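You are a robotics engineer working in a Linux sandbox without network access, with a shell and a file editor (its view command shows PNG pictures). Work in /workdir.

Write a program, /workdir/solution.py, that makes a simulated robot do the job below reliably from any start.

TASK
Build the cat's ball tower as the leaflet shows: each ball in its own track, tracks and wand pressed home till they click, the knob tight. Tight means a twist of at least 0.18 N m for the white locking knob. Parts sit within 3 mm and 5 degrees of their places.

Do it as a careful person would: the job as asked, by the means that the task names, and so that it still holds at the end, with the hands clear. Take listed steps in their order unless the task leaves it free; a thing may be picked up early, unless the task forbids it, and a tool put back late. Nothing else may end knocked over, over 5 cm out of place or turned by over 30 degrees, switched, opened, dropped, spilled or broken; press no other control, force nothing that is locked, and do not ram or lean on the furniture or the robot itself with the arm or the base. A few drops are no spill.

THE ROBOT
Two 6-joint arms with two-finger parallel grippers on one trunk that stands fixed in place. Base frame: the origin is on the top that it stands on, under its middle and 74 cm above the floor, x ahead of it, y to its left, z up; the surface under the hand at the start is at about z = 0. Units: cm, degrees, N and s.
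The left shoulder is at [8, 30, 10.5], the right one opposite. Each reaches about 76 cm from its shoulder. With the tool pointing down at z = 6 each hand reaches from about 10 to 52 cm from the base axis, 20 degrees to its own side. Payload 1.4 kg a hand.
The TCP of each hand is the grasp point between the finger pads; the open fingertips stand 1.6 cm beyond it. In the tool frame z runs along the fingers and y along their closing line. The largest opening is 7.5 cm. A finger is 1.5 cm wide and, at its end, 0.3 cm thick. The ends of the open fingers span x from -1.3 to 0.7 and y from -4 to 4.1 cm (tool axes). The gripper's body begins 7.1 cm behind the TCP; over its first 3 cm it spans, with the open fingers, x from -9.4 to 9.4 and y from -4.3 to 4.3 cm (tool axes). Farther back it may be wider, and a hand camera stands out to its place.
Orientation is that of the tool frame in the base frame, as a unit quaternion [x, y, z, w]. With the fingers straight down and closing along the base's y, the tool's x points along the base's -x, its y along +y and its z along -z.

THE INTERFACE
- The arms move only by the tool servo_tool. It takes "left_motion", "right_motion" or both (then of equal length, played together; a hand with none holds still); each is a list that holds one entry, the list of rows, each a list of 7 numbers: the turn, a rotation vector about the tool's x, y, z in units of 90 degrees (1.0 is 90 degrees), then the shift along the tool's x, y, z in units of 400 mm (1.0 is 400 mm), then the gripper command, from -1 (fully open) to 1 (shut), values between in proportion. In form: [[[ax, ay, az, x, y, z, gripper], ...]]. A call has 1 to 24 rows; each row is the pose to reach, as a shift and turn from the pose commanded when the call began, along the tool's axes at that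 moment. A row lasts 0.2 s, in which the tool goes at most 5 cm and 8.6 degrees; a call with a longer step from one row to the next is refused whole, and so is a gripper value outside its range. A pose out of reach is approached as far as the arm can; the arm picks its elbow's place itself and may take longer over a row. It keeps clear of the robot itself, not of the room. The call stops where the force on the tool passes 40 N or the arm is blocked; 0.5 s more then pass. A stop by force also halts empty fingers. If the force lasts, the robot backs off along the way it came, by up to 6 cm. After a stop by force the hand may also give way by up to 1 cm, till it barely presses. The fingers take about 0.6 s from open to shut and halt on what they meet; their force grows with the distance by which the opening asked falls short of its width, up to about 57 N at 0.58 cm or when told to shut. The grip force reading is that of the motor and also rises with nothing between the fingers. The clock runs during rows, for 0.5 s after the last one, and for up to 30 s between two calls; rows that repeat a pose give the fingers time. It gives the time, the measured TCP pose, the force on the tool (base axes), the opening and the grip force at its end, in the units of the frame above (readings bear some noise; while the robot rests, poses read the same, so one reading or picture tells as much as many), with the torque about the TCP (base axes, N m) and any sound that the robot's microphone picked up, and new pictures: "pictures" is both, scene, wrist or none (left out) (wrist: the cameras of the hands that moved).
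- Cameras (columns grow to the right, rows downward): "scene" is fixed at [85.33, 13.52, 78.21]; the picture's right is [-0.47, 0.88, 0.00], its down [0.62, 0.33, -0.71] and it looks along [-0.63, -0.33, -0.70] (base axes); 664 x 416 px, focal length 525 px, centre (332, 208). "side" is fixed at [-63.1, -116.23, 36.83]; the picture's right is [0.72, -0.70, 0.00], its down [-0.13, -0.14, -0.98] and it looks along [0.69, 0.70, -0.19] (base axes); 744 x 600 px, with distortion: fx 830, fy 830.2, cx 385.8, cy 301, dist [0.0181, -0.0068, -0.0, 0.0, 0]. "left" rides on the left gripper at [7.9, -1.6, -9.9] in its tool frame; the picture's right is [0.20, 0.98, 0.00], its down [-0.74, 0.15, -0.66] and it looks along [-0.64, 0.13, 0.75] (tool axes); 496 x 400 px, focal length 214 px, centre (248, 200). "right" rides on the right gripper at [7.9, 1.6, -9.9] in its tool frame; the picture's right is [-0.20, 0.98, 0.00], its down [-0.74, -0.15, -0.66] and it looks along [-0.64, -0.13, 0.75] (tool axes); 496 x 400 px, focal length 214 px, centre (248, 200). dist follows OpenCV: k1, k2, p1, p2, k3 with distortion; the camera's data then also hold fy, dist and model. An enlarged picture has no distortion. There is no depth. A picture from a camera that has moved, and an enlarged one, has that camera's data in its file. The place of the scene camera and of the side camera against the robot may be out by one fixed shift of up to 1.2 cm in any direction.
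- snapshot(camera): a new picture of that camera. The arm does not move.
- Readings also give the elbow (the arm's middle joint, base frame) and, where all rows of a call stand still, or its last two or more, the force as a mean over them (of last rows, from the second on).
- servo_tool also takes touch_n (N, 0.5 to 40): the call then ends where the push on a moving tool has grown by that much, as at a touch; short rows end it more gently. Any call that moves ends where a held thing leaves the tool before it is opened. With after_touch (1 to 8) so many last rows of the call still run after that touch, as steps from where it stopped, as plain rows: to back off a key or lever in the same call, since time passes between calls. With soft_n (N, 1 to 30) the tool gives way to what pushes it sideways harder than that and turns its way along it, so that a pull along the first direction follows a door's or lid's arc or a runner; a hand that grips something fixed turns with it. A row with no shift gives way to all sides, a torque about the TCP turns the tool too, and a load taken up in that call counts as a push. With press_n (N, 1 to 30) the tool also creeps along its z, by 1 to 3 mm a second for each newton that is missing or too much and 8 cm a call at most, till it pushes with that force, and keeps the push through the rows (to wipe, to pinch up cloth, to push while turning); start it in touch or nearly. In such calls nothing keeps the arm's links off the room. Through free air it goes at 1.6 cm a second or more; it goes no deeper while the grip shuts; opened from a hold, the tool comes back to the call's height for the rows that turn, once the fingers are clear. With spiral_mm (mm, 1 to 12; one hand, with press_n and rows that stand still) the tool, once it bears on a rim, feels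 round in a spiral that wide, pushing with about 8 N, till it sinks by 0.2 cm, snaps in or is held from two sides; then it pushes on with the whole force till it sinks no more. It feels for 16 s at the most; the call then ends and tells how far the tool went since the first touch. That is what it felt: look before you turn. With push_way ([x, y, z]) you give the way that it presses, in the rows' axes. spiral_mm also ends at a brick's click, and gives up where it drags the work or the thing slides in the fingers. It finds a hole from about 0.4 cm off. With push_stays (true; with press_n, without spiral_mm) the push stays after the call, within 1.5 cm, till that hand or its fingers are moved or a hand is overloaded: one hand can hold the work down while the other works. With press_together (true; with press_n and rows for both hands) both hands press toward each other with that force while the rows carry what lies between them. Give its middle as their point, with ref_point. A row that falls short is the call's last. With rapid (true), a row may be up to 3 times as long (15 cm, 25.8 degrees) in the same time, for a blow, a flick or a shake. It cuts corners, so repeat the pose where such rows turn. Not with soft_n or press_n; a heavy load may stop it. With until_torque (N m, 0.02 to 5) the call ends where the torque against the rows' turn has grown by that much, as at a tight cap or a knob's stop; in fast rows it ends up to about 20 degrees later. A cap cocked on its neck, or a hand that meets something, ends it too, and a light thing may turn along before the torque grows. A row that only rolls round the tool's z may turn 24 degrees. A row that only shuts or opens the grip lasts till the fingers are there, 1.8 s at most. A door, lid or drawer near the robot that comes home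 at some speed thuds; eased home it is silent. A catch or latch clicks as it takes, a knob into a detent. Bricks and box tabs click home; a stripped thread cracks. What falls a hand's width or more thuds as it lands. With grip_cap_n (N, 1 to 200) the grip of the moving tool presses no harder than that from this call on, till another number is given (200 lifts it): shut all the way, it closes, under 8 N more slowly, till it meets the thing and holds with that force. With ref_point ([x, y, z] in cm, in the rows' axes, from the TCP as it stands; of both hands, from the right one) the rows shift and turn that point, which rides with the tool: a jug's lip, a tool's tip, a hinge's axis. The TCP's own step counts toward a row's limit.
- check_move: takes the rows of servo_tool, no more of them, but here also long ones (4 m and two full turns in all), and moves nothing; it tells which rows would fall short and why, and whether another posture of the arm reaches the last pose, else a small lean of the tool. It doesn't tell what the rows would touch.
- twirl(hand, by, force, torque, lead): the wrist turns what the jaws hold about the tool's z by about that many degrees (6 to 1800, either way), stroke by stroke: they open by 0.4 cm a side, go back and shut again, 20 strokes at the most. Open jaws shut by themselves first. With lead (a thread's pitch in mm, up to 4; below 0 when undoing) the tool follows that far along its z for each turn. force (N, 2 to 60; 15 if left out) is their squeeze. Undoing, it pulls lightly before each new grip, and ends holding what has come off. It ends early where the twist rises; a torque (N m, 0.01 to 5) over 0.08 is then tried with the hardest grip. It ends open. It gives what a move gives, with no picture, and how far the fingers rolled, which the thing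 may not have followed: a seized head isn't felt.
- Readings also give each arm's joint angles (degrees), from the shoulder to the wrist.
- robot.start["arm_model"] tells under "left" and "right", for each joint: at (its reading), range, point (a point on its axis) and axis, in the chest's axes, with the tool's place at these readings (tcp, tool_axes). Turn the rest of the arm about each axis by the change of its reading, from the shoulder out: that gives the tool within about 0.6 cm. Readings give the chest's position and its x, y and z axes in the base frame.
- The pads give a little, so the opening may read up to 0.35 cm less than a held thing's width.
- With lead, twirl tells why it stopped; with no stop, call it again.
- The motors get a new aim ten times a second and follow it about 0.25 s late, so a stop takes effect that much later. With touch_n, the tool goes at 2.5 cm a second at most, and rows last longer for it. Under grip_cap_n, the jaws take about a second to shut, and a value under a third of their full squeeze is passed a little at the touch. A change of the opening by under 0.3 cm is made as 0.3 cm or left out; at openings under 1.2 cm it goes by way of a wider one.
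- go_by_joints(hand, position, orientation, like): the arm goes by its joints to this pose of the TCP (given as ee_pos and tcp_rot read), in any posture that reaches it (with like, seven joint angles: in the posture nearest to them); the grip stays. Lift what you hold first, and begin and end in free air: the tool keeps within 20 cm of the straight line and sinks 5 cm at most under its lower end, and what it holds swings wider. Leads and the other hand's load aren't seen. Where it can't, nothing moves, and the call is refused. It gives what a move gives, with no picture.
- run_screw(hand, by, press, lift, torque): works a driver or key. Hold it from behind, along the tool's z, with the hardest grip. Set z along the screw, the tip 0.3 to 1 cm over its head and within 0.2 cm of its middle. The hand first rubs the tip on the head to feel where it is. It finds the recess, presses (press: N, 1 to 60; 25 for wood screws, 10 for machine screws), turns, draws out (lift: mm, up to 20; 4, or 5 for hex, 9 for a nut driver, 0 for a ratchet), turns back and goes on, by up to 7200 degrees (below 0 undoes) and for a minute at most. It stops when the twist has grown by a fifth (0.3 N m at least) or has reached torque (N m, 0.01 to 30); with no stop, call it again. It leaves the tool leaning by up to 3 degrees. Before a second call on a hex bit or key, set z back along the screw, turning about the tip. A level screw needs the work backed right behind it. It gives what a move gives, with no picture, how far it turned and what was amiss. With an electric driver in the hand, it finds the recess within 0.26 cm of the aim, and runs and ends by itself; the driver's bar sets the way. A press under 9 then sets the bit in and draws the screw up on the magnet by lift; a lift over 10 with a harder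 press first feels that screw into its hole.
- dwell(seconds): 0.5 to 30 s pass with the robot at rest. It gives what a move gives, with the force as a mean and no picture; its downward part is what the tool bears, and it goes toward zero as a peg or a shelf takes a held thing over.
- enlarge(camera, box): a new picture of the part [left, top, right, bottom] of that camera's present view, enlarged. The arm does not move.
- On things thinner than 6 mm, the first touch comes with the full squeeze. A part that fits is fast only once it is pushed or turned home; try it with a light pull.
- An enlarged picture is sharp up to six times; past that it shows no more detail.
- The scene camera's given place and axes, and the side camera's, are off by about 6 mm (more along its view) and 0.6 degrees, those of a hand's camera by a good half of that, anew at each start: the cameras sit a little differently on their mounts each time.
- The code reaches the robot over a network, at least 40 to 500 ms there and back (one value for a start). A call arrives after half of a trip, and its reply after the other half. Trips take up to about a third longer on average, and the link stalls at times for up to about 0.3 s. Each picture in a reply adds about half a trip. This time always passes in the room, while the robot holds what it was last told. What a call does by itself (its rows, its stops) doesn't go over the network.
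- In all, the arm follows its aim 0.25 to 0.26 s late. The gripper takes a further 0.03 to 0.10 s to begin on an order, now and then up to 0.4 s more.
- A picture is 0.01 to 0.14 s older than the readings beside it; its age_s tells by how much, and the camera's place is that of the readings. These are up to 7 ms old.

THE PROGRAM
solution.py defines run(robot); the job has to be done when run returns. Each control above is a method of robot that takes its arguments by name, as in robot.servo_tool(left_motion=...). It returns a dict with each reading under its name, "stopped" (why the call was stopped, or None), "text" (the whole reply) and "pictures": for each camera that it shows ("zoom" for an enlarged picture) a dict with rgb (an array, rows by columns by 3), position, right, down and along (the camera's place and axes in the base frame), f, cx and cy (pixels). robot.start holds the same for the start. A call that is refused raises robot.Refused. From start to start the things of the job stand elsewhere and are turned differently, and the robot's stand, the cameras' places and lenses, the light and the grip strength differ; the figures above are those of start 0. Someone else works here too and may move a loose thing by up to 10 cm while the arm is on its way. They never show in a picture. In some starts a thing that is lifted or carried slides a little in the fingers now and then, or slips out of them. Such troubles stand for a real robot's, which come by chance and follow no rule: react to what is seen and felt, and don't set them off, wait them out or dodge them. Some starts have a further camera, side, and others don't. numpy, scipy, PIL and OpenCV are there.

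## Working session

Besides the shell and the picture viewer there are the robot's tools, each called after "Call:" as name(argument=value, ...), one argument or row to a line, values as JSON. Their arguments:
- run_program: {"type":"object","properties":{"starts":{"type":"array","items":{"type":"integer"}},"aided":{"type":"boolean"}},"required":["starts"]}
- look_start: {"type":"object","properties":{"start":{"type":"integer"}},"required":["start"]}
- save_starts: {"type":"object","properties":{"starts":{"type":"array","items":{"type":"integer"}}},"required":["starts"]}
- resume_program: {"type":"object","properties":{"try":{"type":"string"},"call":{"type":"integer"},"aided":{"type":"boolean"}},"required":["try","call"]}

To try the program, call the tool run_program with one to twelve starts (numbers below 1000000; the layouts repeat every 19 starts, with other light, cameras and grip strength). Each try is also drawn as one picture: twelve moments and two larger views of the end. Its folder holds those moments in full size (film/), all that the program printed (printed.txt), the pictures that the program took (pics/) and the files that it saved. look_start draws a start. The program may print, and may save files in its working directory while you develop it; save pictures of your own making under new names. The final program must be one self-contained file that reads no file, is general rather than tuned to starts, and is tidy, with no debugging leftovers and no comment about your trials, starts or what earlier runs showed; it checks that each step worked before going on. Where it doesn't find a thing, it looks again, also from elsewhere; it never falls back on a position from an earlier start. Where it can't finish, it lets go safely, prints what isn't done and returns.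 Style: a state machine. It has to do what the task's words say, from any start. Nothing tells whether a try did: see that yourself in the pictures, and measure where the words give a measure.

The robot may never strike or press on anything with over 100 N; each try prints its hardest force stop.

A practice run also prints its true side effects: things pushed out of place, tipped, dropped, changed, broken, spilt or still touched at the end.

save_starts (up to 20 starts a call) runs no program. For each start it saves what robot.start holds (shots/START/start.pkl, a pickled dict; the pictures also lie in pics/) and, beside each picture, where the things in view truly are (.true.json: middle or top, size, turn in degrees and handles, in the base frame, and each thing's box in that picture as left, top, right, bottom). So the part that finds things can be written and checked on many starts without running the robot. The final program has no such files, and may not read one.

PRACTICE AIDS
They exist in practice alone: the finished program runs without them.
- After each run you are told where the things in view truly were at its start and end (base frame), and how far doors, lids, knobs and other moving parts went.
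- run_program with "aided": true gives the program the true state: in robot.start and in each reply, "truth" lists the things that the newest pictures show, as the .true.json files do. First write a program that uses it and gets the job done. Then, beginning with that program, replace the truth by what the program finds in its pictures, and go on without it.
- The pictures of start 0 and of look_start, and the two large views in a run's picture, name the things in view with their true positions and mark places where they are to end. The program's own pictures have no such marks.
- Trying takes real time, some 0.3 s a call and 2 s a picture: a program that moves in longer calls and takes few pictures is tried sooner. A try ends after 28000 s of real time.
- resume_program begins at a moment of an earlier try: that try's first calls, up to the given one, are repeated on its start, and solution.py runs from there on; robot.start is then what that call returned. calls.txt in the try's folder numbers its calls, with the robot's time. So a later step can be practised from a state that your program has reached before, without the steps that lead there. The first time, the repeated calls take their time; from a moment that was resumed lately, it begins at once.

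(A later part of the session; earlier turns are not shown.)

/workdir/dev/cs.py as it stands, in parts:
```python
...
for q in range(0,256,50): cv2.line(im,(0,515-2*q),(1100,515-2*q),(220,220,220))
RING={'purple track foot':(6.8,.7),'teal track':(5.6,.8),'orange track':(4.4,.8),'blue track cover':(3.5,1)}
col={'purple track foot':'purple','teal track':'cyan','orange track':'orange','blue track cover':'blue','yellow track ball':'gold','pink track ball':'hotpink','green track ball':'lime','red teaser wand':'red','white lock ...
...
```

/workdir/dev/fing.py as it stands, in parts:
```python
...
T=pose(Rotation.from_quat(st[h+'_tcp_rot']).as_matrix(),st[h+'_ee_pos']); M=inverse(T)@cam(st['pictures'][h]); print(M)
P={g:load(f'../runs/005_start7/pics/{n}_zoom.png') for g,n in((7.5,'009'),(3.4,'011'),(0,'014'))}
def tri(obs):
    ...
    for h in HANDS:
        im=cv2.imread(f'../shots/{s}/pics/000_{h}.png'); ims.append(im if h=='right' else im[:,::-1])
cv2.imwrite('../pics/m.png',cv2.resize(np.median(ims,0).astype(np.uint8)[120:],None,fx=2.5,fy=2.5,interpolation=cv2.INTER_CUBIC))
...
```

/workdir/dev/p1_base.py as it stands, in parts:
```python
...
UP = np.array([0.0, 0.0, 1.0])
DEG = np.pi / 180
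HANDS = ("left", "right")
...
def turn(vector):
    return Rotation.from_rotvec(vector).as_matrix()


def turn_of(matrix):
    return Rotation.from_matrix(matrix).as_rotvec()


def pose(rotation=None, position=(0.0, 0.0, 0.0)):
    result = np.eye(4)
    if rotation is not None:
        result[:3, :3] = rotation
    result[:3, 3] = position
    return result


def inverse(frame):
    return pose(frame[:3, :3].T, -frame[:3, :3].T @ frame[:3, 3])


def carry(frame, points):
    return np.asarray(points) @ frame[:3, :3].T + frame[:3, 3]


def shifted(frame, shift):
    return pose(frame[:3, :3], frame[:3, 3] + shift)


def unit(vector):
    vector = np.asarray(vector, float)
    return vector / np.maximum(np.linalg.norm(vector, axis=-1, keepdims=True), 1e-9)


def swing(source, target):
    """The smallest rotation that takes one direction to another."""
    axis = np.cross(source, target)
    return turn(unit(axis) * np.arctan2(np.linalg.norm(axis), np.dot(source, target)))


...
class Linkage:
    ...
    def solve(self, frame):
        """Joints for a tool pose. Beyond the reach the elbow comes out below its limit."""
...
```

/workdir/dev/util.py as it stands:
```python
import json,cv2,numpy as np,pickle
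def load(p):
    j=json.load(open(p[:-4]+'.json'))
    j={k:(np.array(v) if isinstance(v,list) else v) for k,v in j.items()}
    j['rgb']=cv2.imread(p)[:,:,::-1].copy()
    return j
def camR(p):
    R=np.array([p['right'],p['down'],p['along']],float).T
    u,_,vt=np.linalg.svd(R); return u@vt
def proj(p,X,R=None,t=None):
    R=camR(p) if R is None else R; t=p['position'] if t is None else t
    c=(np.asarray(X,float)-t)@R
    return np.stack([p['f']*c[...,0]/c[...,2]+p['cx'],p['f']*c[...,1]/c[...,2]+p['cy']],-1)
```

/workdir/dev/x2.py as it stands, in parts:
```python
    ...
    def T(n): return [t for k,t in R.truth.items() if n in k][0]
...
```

View /workdir/pics/m.png

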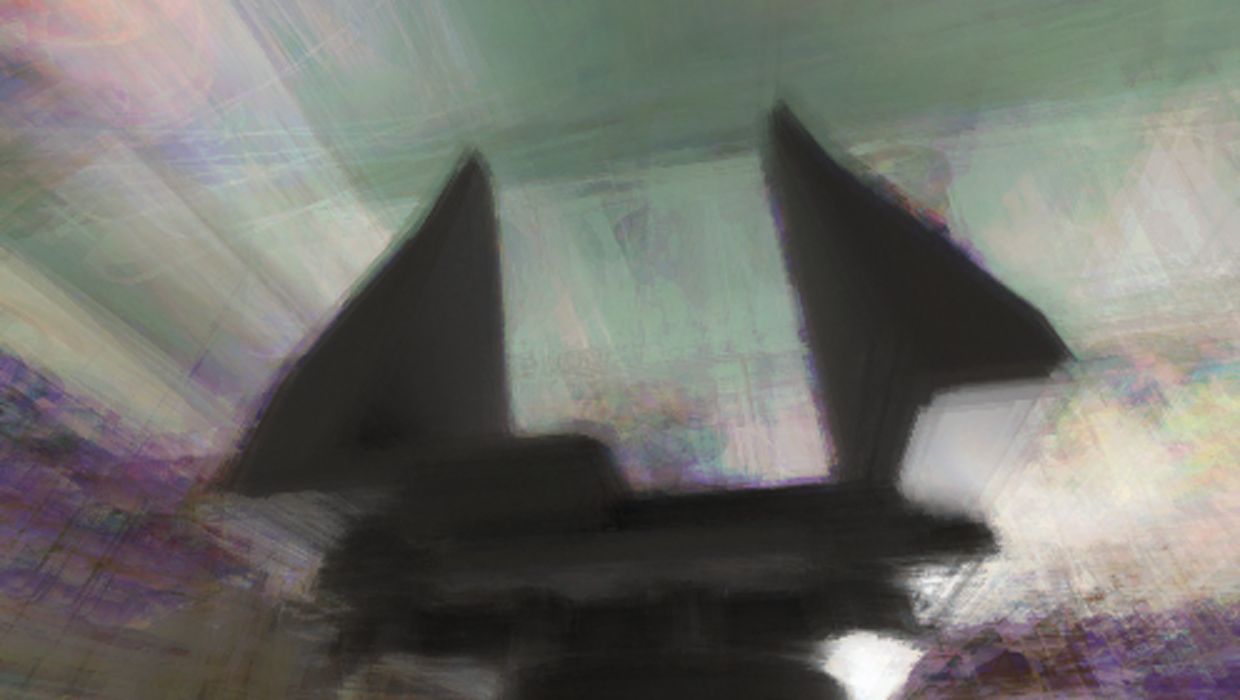

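```bash
cd /workdir/dev; cat > p3_vision.py <<'E'


# ---------------------------------------------------------------- shapes

class Turned:
    """A turned solid about its z axis. The profile (radius, height) runs from its underside upwards."""

    CELL = 0.02

    def __init__(self, colour, profile):
        self.colour, self.profile = colour, np.array(profile, float)
        self.radius, self.top = self.profile.max(0)
        self.bottom = self.profile[:, 1].min()
        closed = np.vstack([[0, self.profile[0, 1]], self.profile, [0, self.profile[-1, 1]]]) - [0, self.bottom]
        solid = np.zeros((int((self.top - self.bottom) / self.CELL) + 6, int(self.radius / self.CELL) + 4), np.uint8)
        cv2.fillPoly(solid, [np.round(closed / self.CELL + [0, 2]).astype(np.int32)], 1)
        self.solid = cv2.erode(solid, np.ones((3, 3), np.uint8)) > 0

    def raised(self, height):
        return Turned(self.colour, self.profile + [0, height])

    def lumps(self, eye):
        """Point sets whose convex hulls make up the solid."""
        rings = [ring_points(radius, height, np.arange(48) * np.pi / 24) for radius, height in self.profile]
        return [np.vstack(pair) for pair in zip(rings, rings[1:])]

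    def edges(self, eye):
        """Points and tangents of the corners and side lines that are in view from the eye."""
        points, tangents = [], []
        for index, (radius, height) in enumerate(self.profile):
            count = int(np.clip(18 * radius, 20, 110))
            angles = (np.arange(count) + 0.37 * index) * 2 * np.pi / count
            points.append(ring_points(radius, height, angles))
            tangents.append(ring_points(1.0, 0.0, angles + np.pi / 2))
        bearing, distance = np.arctan2(eye[1], eye[0]), np.hypot(eye[0], eye[1])
        for (radius, low), (upper_radius, high) in zip(self.profile, self.profile[1:]):
            if radius == upper_radius and high > low + 0.5 and distance > radius:
                heights = np.arange(low + 0.15, high - 0.1, 0.2)
                for side in (-1, 1):
                    points.append(ring_points(radius, heights, bearing + side * np.arccos(radius / distance)))
                    tangents.append(np.tile(UP, (len(heights), 1)))
        points, tangents = np.vstack(points), np.vstack(tangents)
        march = points[:, None] + unit(eye - points)[:, None] * np.geomspace(0.05, 16, 70)[:, None]
        rows = np.clip(np.round((march[..., 2] - self.bottom) / self.CELL + 2), 0, self.solid.shape[0] - 1)
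        columns = np.minimum(np.round(np.hypot(march[..., 0], march[..., 1]) / self.CELL), self.solid.shape[1] - 1)
        seen = ~self.solid[rows.astype(int), columns.astype(int)].any(1)
        return points[seen], tangents[seen]


class Ball:
    def __init__(self, colour, radius, height):
        self.colour, self.radius, self.centre = colour, radius, height * UP
        self.top, self.bottom = height + radius, height - radius

    def raised(self, height):
        return Ball(self.colour, self.radius, self.centre[2] + height)

    def lumps(self, eye):
        return [self.edges(eye)[0]]

    def edges(self, eye):
        share = self.radius / np.linalg.norm(eye - self.centre)
        facing, angles = swing(UP, unit(eye - self.centre)), np.arange(60) * np.pi / 30
        rim = ring_points(self.radius * np.sqrt(1 - share ** 2), self.radius * share, angles)
        return self.centre + rim @ facing.T, ring_points(1.0, 0.0, angles + np.pi / 2) @ facing.T


def ring_points(radius, height, angle):
    return np.stack(np.broadcast_arrays(radius * np.cos(angle), radius * np.sin(angle), height), -1)


def track_profile(radius, rim, floor, peg, peg_top, peg_chamfer):
    """A dish with a rim, a ball channel, a platform, a hub and a peg."""
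    chamfer, inner, platform, hub, hub_top = 0.12, radius - 0.35, radius - 3.75, 2.1, floor + 4.2
    return [(radius, 0.1), (radius, rim - chamfer), (radius - chamfer, rim), (inner + chamfer, rim),
            (inner, rim - chamfer), (inner, floor), (platform, floor), (platform, floor + 1 - chamfer),
            (platform - chamfer, floor + 1), (hub, floor + 1), (hub, hub_top - chamfer), (hub - chamfer, hub_top),
            (peg, hub_top), (peg, peg_top - peg_chamfer), (peg - peg_chamfer, peg_top)]


SHAPES = {
    "foot": [Turned("purple", track_profile(8.85, 1.9, 0.7, 1.29, 5.9, 0.2))],
    "teal track": [Turned("teal", track_profile(7.65, 1.6, 0.4, 1.29, 5.6, 0.2))],
    "orange track": [Turned("orange", track_profile(6.45, 1.6, 0.4, 0.5, 7.4, 0.1))],
    "cover": [Turned("blue", [(5.2, 0), (5.2, 0.3), (1.8, 0.8), (1.8, 1.7), (1.7, 1.8), (0.625, 1.8)])],
    "knob": [Turned("white", [(1.7, 0), (1.7, 2.5), (0.3, 2.5)])],
    "wand": [Turned("red", [(0.7, 1.0), (0.7, 2.8)]), Ball("red", 1.2, 7.8)],
    "yellow ball": [Ball("yellow", 1.75, 1.75)],
    "pink ball": [Ball("pink", 1.75, 1.75)],
    "green ball": [Ball("green", 1.75, 1.75)],
}

# Middle and half width of the hue (degrees), and least saturation.
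COLOURS = {"red": (2, 10, 0.35), "orange": (23, 11, 0.27), "yellow": (52, 17, 0.27), "green": (131, 20, 0.33),
           "teal": (182, 17, 0.22), "blue": (220, 19, 0.22), "purple": (270, 22, 0.2), "pink": (326, 24, 0.22)}

# A finger's outline in the tool frame, y counted outwards from its pad: from its back, over its tip, to its far side.
FINGER = np.array([(0.8, 2.2, -4.6), (0.6, 0.8, -0.6), (0.55, 0.25, 1.6), (0.55, 0.0, 1.6), (-0.6, 0.0, 1.5), (-4.0, 0.2, -3.0)])


def finger_points(outline, gap, side):
    return (np.asarray(outline) + [0, gap / 2, 0]) * [1, side, 1]


def hand_lumps(gap):
    """The fingers and the gripper's body, as the hand camera sees them."""
    finger = [*FINGER, (0.9, 0.1, -7.0), (0.9, 2.9, -5.6), (-8.0, 0.3, -7.0), (-8.0, 2.4, -6.0)]
    body = [(x, y, z) for x in (-9, 2.4) for y in (-4.6, 4.6) for z in (-6.0, -12.0)]
    return [finger_points(finger, gap, -1), finger_points(finger, gap, 1), np.array(body)]


# ---------------------------------------------------------------- pictures

class Picture:
    """A picture with its camera's pose, and a mask of what hides the table in it."""

    def __init__(self, data):
        axes = Rotation.from_matrix(np.array([data["right"], data["down"], data["along"]]).T).as_matrix()
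        self.camera = pose(axes, data["position"])
        self.f, self.centre = data["f"], np.array([data["cx"], data["cy"]]) - 0.5
        self.rgb = cv2.GaussianBlur(np.asarray(data["rgb"], np.float32), (0, 0), 0.7)
        self.hsv = cv2.cvtColor(self.rgb, cv2.COLOR_RGB2HSV)
        self.hidden = np.zeros(self.rgb.shape[:2], np.float32)
        self.tints = {}

    def project(self, points):
        local = carry(inverse(self.camera), points)
        return self.f * local[..., :2] / np.maximum(local[..., 2:], 0.3) + self.centre

    def scale(self, point):
        """Pixels for a cm at that place."""
        return self.f / max(carry(inverse(self.camera), point)[2], 3.0)

    def tint(self, colour):
        """How surely each pixel has that colour, from 0 to 1."""
        if colour not in self.tints:
            hue, saturation, value = np.moveaxis(self.hsv, 2, 0)
            if colour == "white":
                level = np.log(value + 20) / np.log(2.0) - 8.1
                self.tints[colour] = (1 + level / 1.5) * np.clip((0.4 - saturation) / 0.1, 0.7, 1)
            else:
                middle, width, least = COLOURS[colour]
                off = np.abs((hue - middle + 180) % 360 - 180)
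                self.tints[colour] = (np.clip((width - off) / 4 + 0.5, 0, 1) * np.clip((saturation - least) / 0.1 + 0.5, 0, 1)
                                      * np.clip(value / 12 - 1, 0, 1))
        return self.tints[colour]

    def mask(self, lumps, frame):
        result = np.zeros(self.hidden.shape, np.float32)
        for lump in lumps:
            pixels = np.round(16 * np.clip(self.project(carry(frame, lump)), -4000, 4000)).astype(np.int32)
            cv2.fillConvexPoly(result, cv2.convexHull(pixels), 1.0, shift=4)
        return result

    def shape_mask(self, shapes, frame):
        eye = carry(inverse(frame), self.camera[:3, 3])
        return self.mask([lump for shape in shapes for lump in shape.lumps(eye)], frame)

    def hide(self, mask, margin):
        self.hidden = np.maximum(self.hidden, grown(mask, margin))

    def normals(self, points, tangents):
        pixels = self.project(points)
        along = unit(self.project(points + 0.02 * tangents) - pixels)
        return pixels, np.c_[along[:, 1], -along[:, 0]]

    def edge_strength(self, pixels, normals):
        step = np.linalg.norm(sample(self.rgb, pixels + normals) - sample(self.rgb, pixels - normals), axis=-1)
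        return step / (sample(self.hsv[..., 2], pixels) + 40)

    def nearest_edges(self, pixels, normals, reach):
        """The offset of the nearest clear edge along each normal, and how far it can be trusted."""
        offsets = np.arange(-reach - 0.5, reach + 0.6, 0.5)
        strength = self.edge_strength(pixels[:, None] + normals[:, None] * offsets[:, None], 0.8 * normals[:, None])
        return peaks(strength, offsets, np.sqrt(np.minimum(strength, 0.3)) * np.exp(-2.5 * (offsets / reach) ** 2), 0.12)

    def colour_edges(self, colour, pixels, outward, reach):
        """The offset along each outward normal at which the colour ends, and how far it can be trusted."""
        offsets = np.linspace(-reach, reach, 31)
        places = pixels[:, None] + outward[:, None] * offsets[:, None]
        steps = np.array([1.0, 2.0, 3.5]) * max(1.0, reach / 12)
        tint = self.tint(colour)
        drop = np.mean([sample(tint, places - step * outward[:, None]) - sample(tint, places + step * outward[:, None])
                        for step in steps], 0)
        drop *= 1 - sample(self.hidden, places + steps[-1] * outward[:, None], 1.0)
        return peaks(drop, offsets, drop * np.exp(-0.7 * (offsets / reach) ** 2), 0.4 if colour == "white" else 0.8)


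def sample(image, pixels, outside=0.0):
    flat = np.asarray(pixels, np.float32).reshape(-1, 2)
    padded = np.zeros((-(-max(len(flat), 1) // 1024) * 1024, 2), np.float32)
    padded[:len(flat)] = flat
    values = cv2.remap(image, padded.reshape(-1, 1024, 2), None, cv2.INTER_LINEAR, borderValue=outside)
    return values.reshape(len(padded), -1)[:len(flat)].reshape(np.shape(pixels)[:-1] + image.shape[2:])


def grown(mask, margin):
    size = 2 * int(round(abs(margin))) + 1
    return (cv2.dilate if margin > 0 else cv2.erode)(mask, cv2.getStructuringElement(cv2.MORPH_ELLIPSE, (size, size)))


def peaks(values, offsets, merit, clear):
    """In each row the local maximum of the most merit: its offset, and a weight that is 1 from 'clear' on."""
    is_peak = (values[:, 1:-1] >= values[:, :-2]) & (values[:, 1:-1] > values[:, 2:])
    rows, best = np.arange(len(values)), (is_peak * merit[:, 1:-1]).argmax(1) + 1
    before, peak, after = (values[rows, best + k] for k in (-1, 0, 1))
    between = np.clip(0.5 * (before - after) / np.minimum(before - 2 * peak + after, -1e-6), -0.5, 0.5)
    weight = is_peak[rows, best - 1] * np.clip((peak / clear - 0.25) / 0.75, 0, 1)
    return offsets[best] + between * (offsets[1] - offsets[0]), weight


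# ---------------------------------------------------------------- fitting

def nudged(frame, change):
    """The frame shifted by the first three numbers, and tilted about x and y by the last two."""
    return pose(turn([change[3], change[4], 0.0]) @ frame[:3, :3], frame[:3, 3] + change[:3])


class Fit:
    """Fits a stack of shapes, lowest first, to a picture: place and tilt, each held loosely to a guess.

    spread tells how far the guess may be out: sideways, in height and in tilt.
    """

    def __init__(self, picture, shapes, guess, spread):
        self.picture, self.shapes, self.guess = picture, shapes, guess
        self.spread = np.array(spread)[[0, 0, 1, 2, 2]]
        self.change, self.frame = np.zeros(5), guess
        self.scale = picture.scale(carry(guess, shapes[-1].top * UP / 2))
        reach = max(2 * spread[0] * self.scale, 5.0)
        while reach > 2.5:
            self.survey()
            self.follow_outline(reach)
            reach *= 0.55
        self.survey()
        starts = self.likely_tilts() if spread[2] > 0.6 * DEG else [self.change]
        self.support, change = max((self.follow_edges(start) for start in starts), key=lambda trial: trial[0])
        self.change, self.frame = change, nudged(guess, change)
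        self.place, self.axis = self.frame[:3, 3], self.frame[:3, 2]
        self.survey()

    def survey(self):
        """Lists the edge points that are in view, and measures how well the colours agree."""
        picture, hidden = self.picture, self.picture.hidden
        eye = carry(inverse(self.frame), picture.camera[:3, 3])
        self.outlines, found, in_view, coloured, whole = [], [], 0.0, 0.0, 0.0
        for shape in self.shapes[::-1]:
            mask = picture.shape_mask([shape], self.frame)
            points, tangents = shape.edges(eye)
            pixels, normals = picture.normals(carry(self.frame, points), tangents @ self.frame[:3, :3].T)
            free = sum(sample(hidden, pixels + k * normals, 1.0) for k in (-3, 3)) < 0.01
            side = np.round(sample(mask, pixels - 1.5 * normals) - sample(mask, pixels + 1.5 * normals))
            rim = free & (side != 0)
            self.outlines.append((shape.colour, points[rim], tangents[rim] * side[rim, None]))
            found.append(np.c_[points, tangents][free])
            shown = grown(mask, -1) * (1 - hidden)
            in_view, whole = in_view + shown.sum(), whole + len(points)
            coloured += (shown * np.clip(picture.tint(shape.colour), 0, 1)).sum()
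            hidden = np.maximum(hidden, grown(mask, 1))
        self.points, self.tangents = np.hsplit(np.vstack(found), 2)
        self.colour, self.seen = coloured / max(in_view, 1.0), len(self.points) / max(whole, 1.0)

    def view(self, points, tangents):
        """Pixels and normals of the edge points, and how a change of the pose moves them along the normals."""
        pixels, normals = self.picture.normals(carry(self.frame, points), tangents @ self.frame[:3, :3].T)
        moved = [self.picture.project(carry(nudged(self.frame, step), points)) for step in 1e-3 * np.eye(5)]
        return pixels, normals, np.array([((shift - pixels) * normals).sum(1) / 1e-3 for shift in moved]).T

    def update(self, slopes, offsets, weights, noise, spread):
        """A robust least-squares step. Neighbouring points err alike, so they count for less."""
        step = np.zeros(5)
        for slack in (6, 3, 1.5, 1, 1):
            weight = 0.15 * weights / noise ** 2 / (1 + ((offsets - slopes @ step) / (slack * noise)) ** 2)
            self.certainty = slopes.T @ (slopes * weight[:, None]) + np.diag(spread ** -2.0)
            step = np.linalg.solve(self.certainty, slopes.T @ (weight * offsets) - self.change / spread ** 2)
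        self.change = self.change + step
        self.frame = nudged(self.guess, self.change)

    def follow_outline(self, reach):
        parts = []
        for colour, points, tangents in self.outlines:
            pixels, outward, slopes = self.view(points, tangents)
            parts.append(np.column_stack([slopes, *self.picture.colour_edges(colour, pixels, outward, reach)]))
        table = np.vstack(parts)
        self.update(table[:, :5], table[:, 5], table[:, 6], max(reach / 8, 0.7), np.minimum(self.spread, [9, 9, 9, DEG, DEG]))

    def likely_tilts(self):
        """Changes that keep the outline where it is and best match the inner edges."""
        tilts = np.linspace(-2.2, 2.2, 13) * self.spread[3]
        tilts = np.stack(np.meshgrid(tilts, tilts), -1).reshape(-1, 2)
        steps = np.c_[-tilts @ np.linalg.solve(self.certainty[:3, :3], self.certainty[:3, 3:]).T, tilts]
        pixels, normals, slopes = self.view(self.points, self.tangents)
        strength = self.picture.edge_strength(pixels + normals * (steps @ slopes.T)[..., None], 1.2 * normals)
        merit = np.sqrt(np.minimum(strength, 0.3)).sum(1).astype(np.float32).reshape(13, 13)
        merit *= merit >= cv2.dilate(merit, np.ones((3, 3), np.uint8))
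        return [self.change, *(self.change + steps[np.argsort(-merit.ravel())[:3]])]

    def follow_edges(self, change):
        """The share of the edge points that find their edge, and the change that does it."""
        self.change, self.frame = change, nudged(self.guess, change)
        for reach in (3.5, 3, 2.5, 2, 2):
            pixels, normals, slopes = self.view(self.points, self.tangents)
            offsets, weights = self.picture.nearest_edges(pixels, normals, reach)
            self.update(slopes, offsets, weights, reach / 5, self.spread)
        return (weights * np.exp(-0.5 * (offsets / 0.8) ** 2)).sum() / max(len(weights), 1), self.change
E
cat > vis.py <<'E'
import pickle,json,time,sys
exec(open('/workdir/dev/p1_base.py').read()+open('/workdir/dev/p3_vision.py').read())
from util import load
np.set_printoptions(precision=2,suppress=True,linewidth=200)
def mount(h):
    s=-1 if h=='left' else 1
    return pose(Rotation.from_matrix(np.array([[-.2*s,.98,0],[-.74,-.15*s,-.66],[-.64,-.13*s,.75]]).T).as_matrix(),(7.9,1.6*s,-9.9))
def draw(F,s=1,im=None):
    p=F.picture
    if im is None: im=cv2.resize(np.clip(p.rgb*(1-.35*p.hidden[...,None])+p.hidden[...,None]*[40,0,0],0,255).astype(np.uint8),None,fx=s,fy=s,interpolation=cv2.INTER_CUBIC)
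    for q in p.project(carry(F.frame,F.points)):
        x,y=((q+.5)*s).astype(int)
        if 0<=x<im.shape[1] and 0<=y<im.shape[0]: im[y,x]=(255,255,0)
    return im
def sheet(ims,cols,out='/workdir/pics/m.png'):
    H=max(i.shape[0] for i in ims);W=max(i.shape[1] for i in ims); S=np.zeros((-(-len(ims)//cols)*H,cols*W,3),np.uint8)
    for k,i in enumerate(ims): S[k//cols*H:k//cols*H+i.shape[0],k%cols*W:k%cols*W+i.shape[1]]=i
    cv2.imwrite(out,S[:,:,::-1])
E
cat > fing2.py <<'E'
from vis import *
from scipy.optimize import least_squares
V=[]
for s in range(19):
    for k,h in enumerate(HANDS):
        p=Picture(load(f'../shots/{s}/pics/000_{h}.png')); V.append((p,h,2*s+k,7.5))
for g,n in((7.5,'009'),(3.4,'011'),(0,'014')): V.append((Picture(load(f'../runs/005_start7/pics/{n}_zoom.png')),'right',15,g))
V.append((Picture(load(f'../runs/005_start7/pics/003_zoom.png')),'left',14,7.5))
def lines(Fg,g):
    P=[];T=[];S=[]
    for side in(-1,1):
        f=finger_points(Fg,g,side)
        for i,n in enumerate((14,10,2,4,14)):
            t=(np.arange(n)+.5)/n; P.append(f[i]+t[:,None]*(f[i+1]-f[i])); T.append(np.tile(unit(f[i+1]-f[i])*side,(n,1)))
    return np.vstack(P),np.vstack(T)
def setcam(p,h,m): 
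    M=mount(h); p.camera=pose(turn(m[3:])@M[:3,:3],M[:3,3]+m[:3])
Fg=FINGER.copy(); m=np.zeros((38,6))
G=np.stack(np.meshgrid(*[np.arange(-.8,.81,.1)]*3),-1).reshape(-1,3)
for it in range(5):
  if it<3:
    for k in range(38):
        p,h,_,g=V[k]; setcam(p,h,np.zeros(6)); P,T=lines(Fg,g); u,n=p.normals(P,T); U=p.project(P-G[:,None])
        w=2.5-it*.5; v=p.hsv[...,2]; d=(sample(v,U+w*n)-sample(v,U-w*n))/(sample(v,U)+30)
        if it==0 and k==0: sg=np.sign(d.mean())
        m[k]=np.r_[G[(np.clip(abs(d),0,.5).sum(1)-2*(G**2).sum(1)).argmax()],0,0,0]
  for reach in((6,4,3) if it<3 else (2.5,2)):
    obs=[]
    for p,h,k,g in V:
        setcam(p,h,m[k]); P,T=lines(Fg,g); u,n=p.normals(P,T); d,w=p.nearest_edges(u,n,reach*(1 if p.f<300 else 2)); obs.append((u+n*d[:,None],n,w*(1 if p.f<300 else 1.5)))
    def res(x):
        F2=x[:18].reshape(6,3); mm=x[18:].reshape(38,6); r=[]
        for (p,h,k,g),(q,n,w) in zip(V,obs):
            setcam(p,h,mm[k]); r.append(((p.project(lines(F2,g)[0])-q)*n).sum(1)*w)
        return np.hstack(r+[((F2-FINGER)*[[.5,.5,3],[.5,.5,.5],[.5,.5,.5],[.5,.5,.5],[.5,.5,.5],[.5,.5,3]]).ravel(),(mm/[.25,.25,.25,.004,.004,.004]).ravel()*.5])
    x=np.r_[Fg.ravel(),m.ravel()]; r=res(x); Jm=np.zeros((len(r),len(x)))
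    for j in range(18): e=np.zeros(len(x)); e[j]=1e-4; Jm[:,j]=(res(x+e)-r)/1e-4
    own=np.r_[np.repeat([v[2] for v in V],88),[-1]*18,np.repeat(np.arange(38),6)]
    for j in range(6):
        e=np.zeros(len(x)); e[18+j::6]=1e-4; dd=(res(x+e)-r)/1e-4
        for k in range(38): Jm[own==k,18+6*k+j]=dd[own==k]
    st=np.zeros(len(x)); nd=88*len(V)
    for _ in range(6):
        w=np.ones(len(r)); w[:nd]=1/np.sqrt(1+((r+Jm@st)[:nd]/(reach/5))**2); st=np.linalg.lstsq(Jm*w[:,None],-r*w,rcond=None)[0]
    x+=st; Fg=x[:18].reshape(6,3); m=x[18:].reshape(38,6)
  print(it,np.median(abs(res(x)[:nd])),Fg.tolist() and Fg.ravel(),m[:,:3].mean(0),m[:,:3].std(0),np.degrees(m[:,3:].std(0)))
print(np.linalg.norm(m[:,:3],axis=1)); pickle.dump(m,open('mounts.pkl','wb'))
ims=[]
for p,h,k,g in V[-4:]+V[:2]:
    setcam(p,h,m[k]); im=p.rgb.astype(np.uint8).copy(); 
    for q in p.project(lines(Fg,g)[0]): cv2.circle(im,tuple(np.round(q).astype(int)),1,(255,255,0),-1)
    FINGER=Fg; mk=p.mask(hand_lumps(g),np.eye(4)); im[(mk-grown(mk,-1))>0]=(255,0,0); ims.append(im)
sheet(ims,3)
E
time python fing2.py
```

```text
0 0.13675045115417156 [ 0.59  2.17 -4.6   0.57  0.75 -1.18  0.56  0.26  1.55  0.5   0.03  1.55 -0.64 -0.03  1.3  -4.59  0.21 -2.99] [0. 0. 0.] [0.36 0.2  0.28] [0.18 0.2  0.13]
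1 0.13855638683341004 [ 0.69  2.07 -4.6   0.66  0.69 -1.27  0.62  0.23  1.46  0.57  0.    1.46 -0.55 -0.06  1.24 -4.45  0.18 -2.99] [ 0. -0.  0.] [0.35 0.2  0.28] [0.19 0.22 0.18]
2 0.13603859482763242 [ 0.67  2.08 -4.6   0.65  0.69 -1.25  0.61  0.22  1.47  0.58 -0.    1.46 -0.55 -0.06  1.26 -4.46  0.18 -2.99] [0. 0. 0.] [0.32 0.2  0.23] [0.19 0.22 0.18]
3 0.12690710584659753 [ 0.66  2.09 -4.6   0.64  0.69 -1.24  0.62  0.22  1.45  0.59 -0.01  1.43 -0.54 -0.07  1.24 -4.46  0.18 -2.99] [0. 0. 0.] [0.32 0.21 0.23] [0.16 0.2  0.17]
4 0.12811588623775205 [ 0.66  2.09 -4.6   0.64  0.69 -1.24  0.63  0.22  1.44  0.6  -0.01  1.42 -0.53 -0.07  1.23 -4.45  0.18 -2.99] [0. 0. 0.] [0.32 0.21 0.23] [0.16 0.2  0.18]
[0.54 0.32 0.83 0.71 0.28 0.42 0.54 0.35 0.31 0.65 0.49 0.32 0.8  0.23 0.31 0.37 0.58 0.28 0.79 0.44 0.52 0.45 0.36 0.16 0.22 0.19 0.24 0.46 0.37 0.2  0.78 0.19 0.14 0.45 0.34 0.27 0.26 0.29]
real	0m9.443s
user	0m13.042s
sys	0m0.643s
```

View /workdir/pics/m.png

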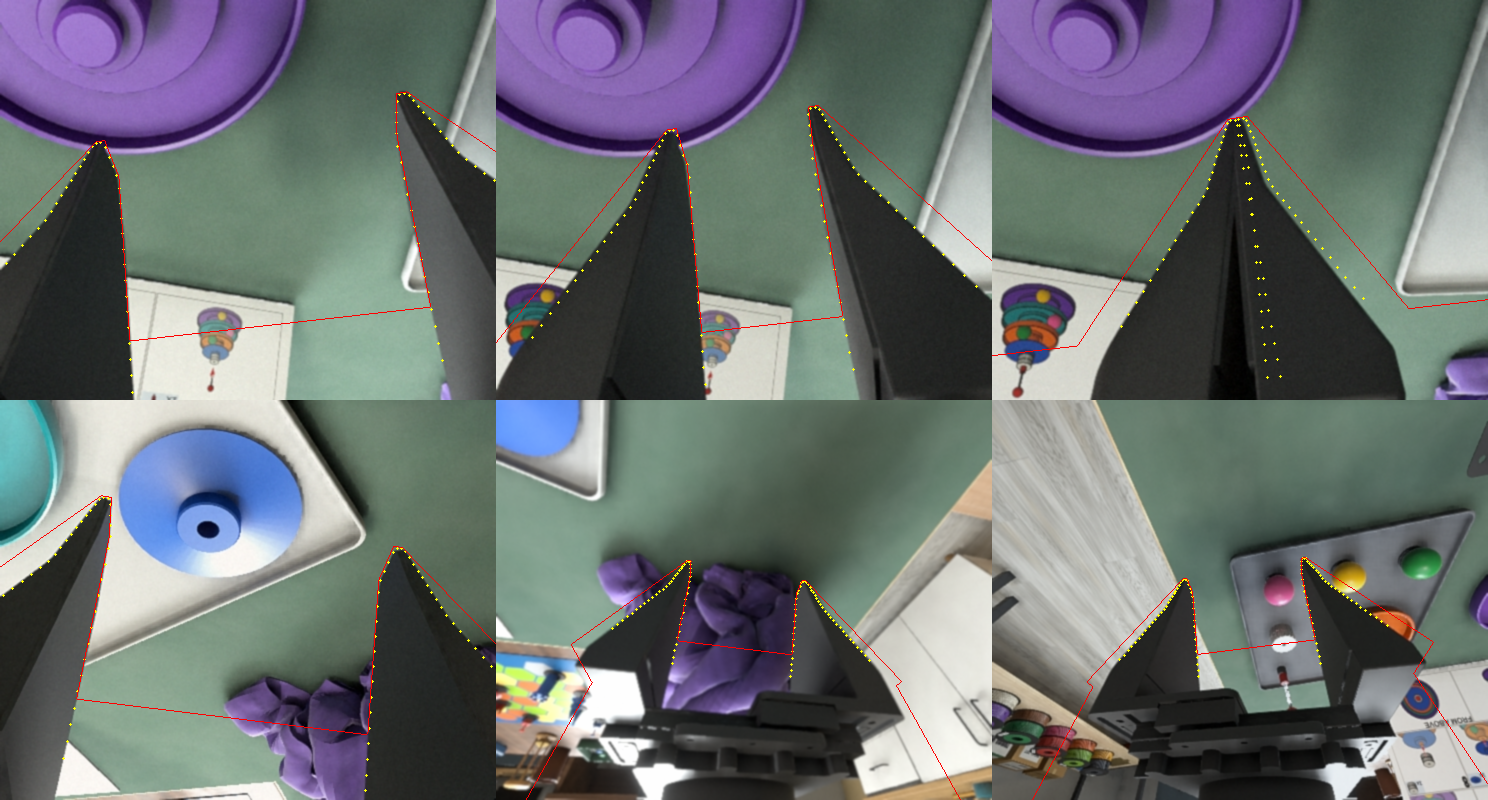

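```bash
cd /workdir/dev; python - <<'E'
s=open('p3_vision.py').read()
s=s.replace("FINGER = np.array([(0.8, 2.2, -4.6), (0.6, 0.8, -0.6), (0.55, 0.25, 1.6), (0.55, 0.0, 1.6), (-0.6, 0.0, 1.5), (-4.0, 0.2, -3.0)])",
"FINGER = np.array([(0.66, 2.09, -4.6), (0.64, 0.69, -1.24), (0.63, 0.22, 1.44), (0.6, 0.0, 1.42),\n                   (-0.53, -0.07, 1.23), (-4.45, 0.18, -2.99)])")
s=s.replace("(0.9, 0.1, -7.0), (0.9, 2.9, -5.6), (-8.0, 0.3, -7.0), (-8.0, 2.4, -6.0)]","(0.8, 0.1, -7.0), (0.8, 2.5, -5.4), (0.8, 2.5, -7.5), (-8.0, 0.3, -7.0)]")
s=s.replace("for x in (-9, 2.4) for y in (-4.6, 4.6) for z in (-6.0, -12.0)]","for x in (-9.0, 1.8) for y in (-5.0, 5.0) for z in (-7.0, -12.0)]")
s+='''

def camera_offset(picture, gap):
    """How far a hand camera, given in the tool frame, sits from its given place, judged by the open fingers."""
    points, tangents = [], []
    for side in (-1, 1):
        outline = finger_points(FINGER, gap, side)
        for first, second, count in zip(outline, outline[1:], (12, 10, 3, 5, 14)):
            points.append(np.linspace(first, second, count + 2)[1:-1])
            tangents.append(np.tile(unit(second - first), (count, 1)))
    points = np.vstack(points)
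    normals = picture.normals(points, np.vstack(tangents))[1]
    best, cube = np.zeros(3), np.stack(np.meshgrid(*[np.arange(-10, 11)] * 3), -1).reshape(-1, 3)
    for step, width in ((0.12, 2.0), (0.025, 0.8)):
        offsets = best + step * cube
        strength = picture.edge_strength(picture.project(points - offsets[:, None]), width * normals)
        best = offsets[(np.sqrt(strength).mean(1) - 0.02 * (offsets ** 2).sum(1)).argmax()]
    return best


def search(picture, shape, floor, area):
    """Where on the floor, within the area (least and most x and y), a shape seems to stand: score and place."""
    height = floor + (shape.centre[2] if isinstance(shape, Ball) else shape.profile[shape.profile[:, 0] == shape.radius, 1].max())
    cell = shape.radius / 9
    xs, ys = (np.arange(low - 14 * cell, high + 14 * cell, cell) for low, high in area)
    pixels = picture.project(np.stack(np.broadcast_arrays(xs[:, None], ys, height), -1))
    in_view = 1 - sample(picture.hidden, pixels, 1.0)
    tint = sample(picture.tint(shape.colour), pixels) * in_view
    radii = np.hypot(*np.mgrid[-14:15, -14:15]) / 9

    def mean(low, high):
        kernel = ((radii >= low) & (radii <= high)).astype(np.float32)
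        share = cv2.filter2D(in_view, -1, kernel / kernel.sum())
        return cv2.filter2D(tint, -1, kernel / kernel.sum()) / np.maximum(share, 0.05), np.minimum(share / 0.55, 1)

    (inner, inner_share), (around, around_share) = mean(0.3, 0.9), mean(1.15, 1.55)
    score = inner - around
    if shape.colour == "white":
        hole, hole_share = mean(0, 0.12)
        score = 2 * np.minimum(score, inner - hole) * hole_share
    score = (score * inner_share * around_share)[14:-14, 14:-14]
    row, column = np.unravel_index(score.argmax(), score.shape)
    return float(score[row, column]), np.array([xs[row + 14], ys[column + 14], floor])
'''
open('p3_vision.py','w').write(s)
E
cat > t1.py <<'E'
from vis import *
m=pickle.load(open('mounts.pkl','rb'))
NM={'foot':'purple track foot','teal track':'teal track','orange track':'orange track','cover':'blue track cover','knob':'white locking knob','wand':'red teaser wand','yellow ball':'yellow track ball','pink ball':'pink track ball','green ball':'green track ball'}
err=[];out={n:[] for n in NM}
for s in range(19):
    truth={}
    for cam in('scene','side','left','right'):
        try:
            for t in json.load(open(f'../shots/{s}/pics/000_{cam}.true.json'))['things']: truth[t['name']]=t
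        except FileNotFoundError: pass
    for k,h in enumerate(HANDS+('scene',)):
        p=Picture(load(f'../shots/{s}/pics/000_{h}.png'))
        if h!='scene':
            c=p.camera; p.camera=mount(h); t=time.time(); o=camera_offset(p,7.5); mm=m[2*s+k]
            err.append(o-(mm[:3]+np.cross(mm[3:],mount(h)[:3,3])))
            p.camera=shifted(p.camera,o); p.hide(p.mask(hand_lumps(7.5),np.eye(4)),3); p.camera=c@inverse(mount(h))@p.camera
        for n in NM:
            sc,pl=search(p,SHAPES[n][-1],0 if n=='foot' else .7 if n=='wand' else .4,((8,45),(-72,62)))
            if NM[n] in truth: out[n].append((round(sc,2),round(float(np.linalg.norm(pl[:2]-truth[NM[n]]['centre'][:2])),1),s,h[0]))
print(np.std(err,0),np.abs(err).max(0),time.time()-t)
for n in out:
    good=sorted(o for o in out[n] if o[1]<3.5); bad=sorted(o for o in out[n] if o[1]>=3.5)
    print(n,'good',len(good),[o[0] for o in good],'\n    bad',bad[-4:])
E
time python t1.py
```

```text
[0.14 0.07 0.15] [0.75 0.33 0.87] 0.5007834434509277
foot good 22 [0.29, 0.43, 0.46, 0.47, 0.57, 0.61, 0.66, 0.7, 0.78, 0.8, 0.86, 0.88, 0.98, 0.99, 0.99, 0.99, 1.0, 1.0, 1.0, 1.0, 1.0, 1.0] 
    bad [(0.13, 59.7, 0, 'l'), (0.14, 4.4, 8, 'l'), (0.35, 3.6, 10, 'l'), (0.58, 4.5, 16, 's')]
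teal track good 21 [0.22, 0.29, 0.3, 0.37, 0.41, 0.41, 0.9, 0.94, 0.94, 1.0, 1.0, 1.0, 1.0, 1.0, 1.0, 1.0, 1.0, 1.0, 1.0, 1.0, 1.0] 
    bad [(0.16, 9.2, 15, 'l'), (0.37, 20.5, 1, 'l'), (0.59, 4.0, 12, 's'), (0.95, 3.7, 10, 's')]
orange track good 28 [0.28, 0.56, 0.67, 0.7, 0.82, 0.84, 0.86, 0.88, 0.89, 0.93, 0.94, 0.96, 0.96, 0.98, 0.98, 0.98, 0.98, 0.99, 0.99, 1.0, 1.0, 1.0, 1.0, 1.0, 1.0, 1.0, 1.0, 1.0] 
    bad [(0.49, 103.2, 6, 'l'), (0.58, 4.4, 4, 'r'), (0.76, 4.8, 5, 'r'), (1.0, 3.9, 10, 's')]
cover good 35 [0.08, 0.33, 0.49, 0.66, 0.66, 0.67, 0.71, 0.75, 0.79, 0.82, 0.86, 0.86, 0.96, 0.97, 0.98, 0.99, 1.0, 1.0, 1.0, 1.0, 1.0, 1.0, 1.0, 1.0, 1.0, 1.0, 1.0, 1.0, 1.0, 1.0, 1.0, 1.0, 1.0, 1.0, 1.0] 
    bad [(0.03, 45.8, 0, 'r'), (0.06, 4.7, 18, 'l'), (0.11, 53.5, 5, 'r'), (1.0, 3.9, 12, 's')]
knob good 12 [0.33, 0.35, 0.42, 0.42, 0.53, 0.57, 0.57, 0.59, 0.64, 0.83, 0.98, 1.08] 
    bad [(0.55, 101.3, 3, 's'), (0.57, 74.0, 6, 'l'), (0.61, 71.2, 18, 's'), (0.7, 79.1, 14, 'l')]
wand good 26 [0.65, 0.67, 0.7, 0.71, 0.72, 0.73, 0.73, 0.74, 0.77, 0.78, 0.81, 0.81, 0.82, 0.84, 0.86, 0.86, 0.87, 0.88, 0.92, 0.92, 0.92, 0.93, 0.93, 0.93, 0.95, 0.97] 
    bad [(0.29, 13.8, 5, 'r'), (0.38, 10.4, 18, 'r'), (0.38, 11.0, 0, 'r'), (0.91, 3.9, 10, 's')]
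yellow ball good 21 [0.65, 0.68, 0.69, 0.7, 0.7, 0.7, 0.71, 0.73, 0.73, 0.74, 0.74, 0.74, 0.74, 0.77, 0.78, 0.79, 0.79, 0.84, 0.86, 0.87, 0.93] 
    bad [(0.33, 15.7, 16, 'r'), (0.4, 111.5, 14, 'l'), (0.72, 3.9, 3, 's'), (0.83, 3.9, 10, 's')]
pink ball good 21 [0.49, 0.67, 0.68, 0.68, 0.68, 0.68, 0.69, 0.7, 0.7, 0.71, 0.75, 0.77, 0.77, 0.79, 0.84, 0.85, 0.86, 0.9, 0.92, 0.92, 0.94] 
    bad [(0.01, 18.8, 8, 'r'), (0.01, 19.9, 10, 'r'), (0.67, 3.8, 3, 's'), (0.76, 4.2, 10, 's')]
green ball good 20 [0.74, 0.75, 0.77, 0.77, 0.77, 0.79, 0.8, 0.8, 0.83, 0.83, 0.85, 0.87, 0.88, 0.88, 0.9, 0.91, 0.92, 0.94, 0.96, 0.98] 
    bad [(0.0, 67.3, 15, 'r'), (0.0, 71.3, 7, 'l'), (0.0, 80.8, 12, 'l'), (0.96, 3.7, 10, 's')]
real	0m16.189s
user	0m16.312s
sys	0m0.945s
```

```bash
cd /workdir/dev; cat > t2.py <<'E'
from vis import *
import glob
L=pickle.load(open('../runs/007_start7/log.pkl','rb')); fs=sorted(glob.glob('../runs/007_start7/pics/*_right.png'))[1:]
S=[l for l in L if l['name']=='snapshot']; print(len(S),len(fs))
for l,f in list(zip(S,fs))[::4]:
    s=l['state']; T=pose(Rotation.from_quat(s['right_tcp_rot']).as_matrix(),s['right_ee_pos']); c=Picture(load(f)).camera; m=inverse(T)@c
    print(l['n'],l['tag'],m[:3,3],np.degrees(turn_of(m[:3,:3]@mount('right')[:3,:3].T)),'world diff',(c@inverse(mount('right')))[:3,3]-T[:3,3])
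E
python t2.py
```

```text
53 53
6 pre yellow [  7.95   1.58 -10.  ] [-0.1   0.05  0.14] world diff [-0.05  0.05  0.09]
20 foot [ 7.95  1.7  -9.98] [0.08 0.03 0.25] world diff [-0.07  0.04  0.08]
36 pre teal [ 7.86  1.69 -9.97] [0.   0.14 0.25] world diff [-0.05  0.04  0.05]
50 foot [  7.92   1.67 -10.01] [0.02 0.05 0.25] world diff [-0.05  0.03  0.11]
60 down [ 7.93  1.65 -9.97] [-0.01 -0.02  0.15] world diff [-0.04  0.03  0.08]
68 down [ 7.92  1.68 -9.98] [ 0.03 -0.01  0.21] world diff [-0.03  0.04  0.08]
85 gripped pink [ 7.9   1.61 -9.97] [-0.07  0.07  0.22] world diff [-0.01  0.01  0.06]
95 balllow [ 7.91  1.65 -9.98] [0.02 0.06 0.2 ] world diff [-0.03  0.01  0.08]
112 gripped orange [  7.9    1.67 -10.  ] [0.03 0.07 0.27] world diff [-0.01  0.04  0.09]
123 hover orange [ 7.94  1.65 -9.98] [ 0.02 -0.02  0.13] world diff [-0.06  0.    0.08]
132 down [ 7.88  1.68 -9.96] [ 0.02 -0.01  0.22] world diff [-0.02  0.04  0.07]
141 after [  7.92   1.67 -10.  ] [ 0.07 -0.01  0.21] world diff [-0.04  0.02  0.1 ]
156 lifted green [ 7.91  1.63 -9.96] [-0.02 -0.01  0.16] world diff [-0.    0.02  0.06]
170 ballin [  7.92   1.65 -10.  ] [-0.01  0.01  0.14] world diff [-0.04  0.    0.1 ]
```

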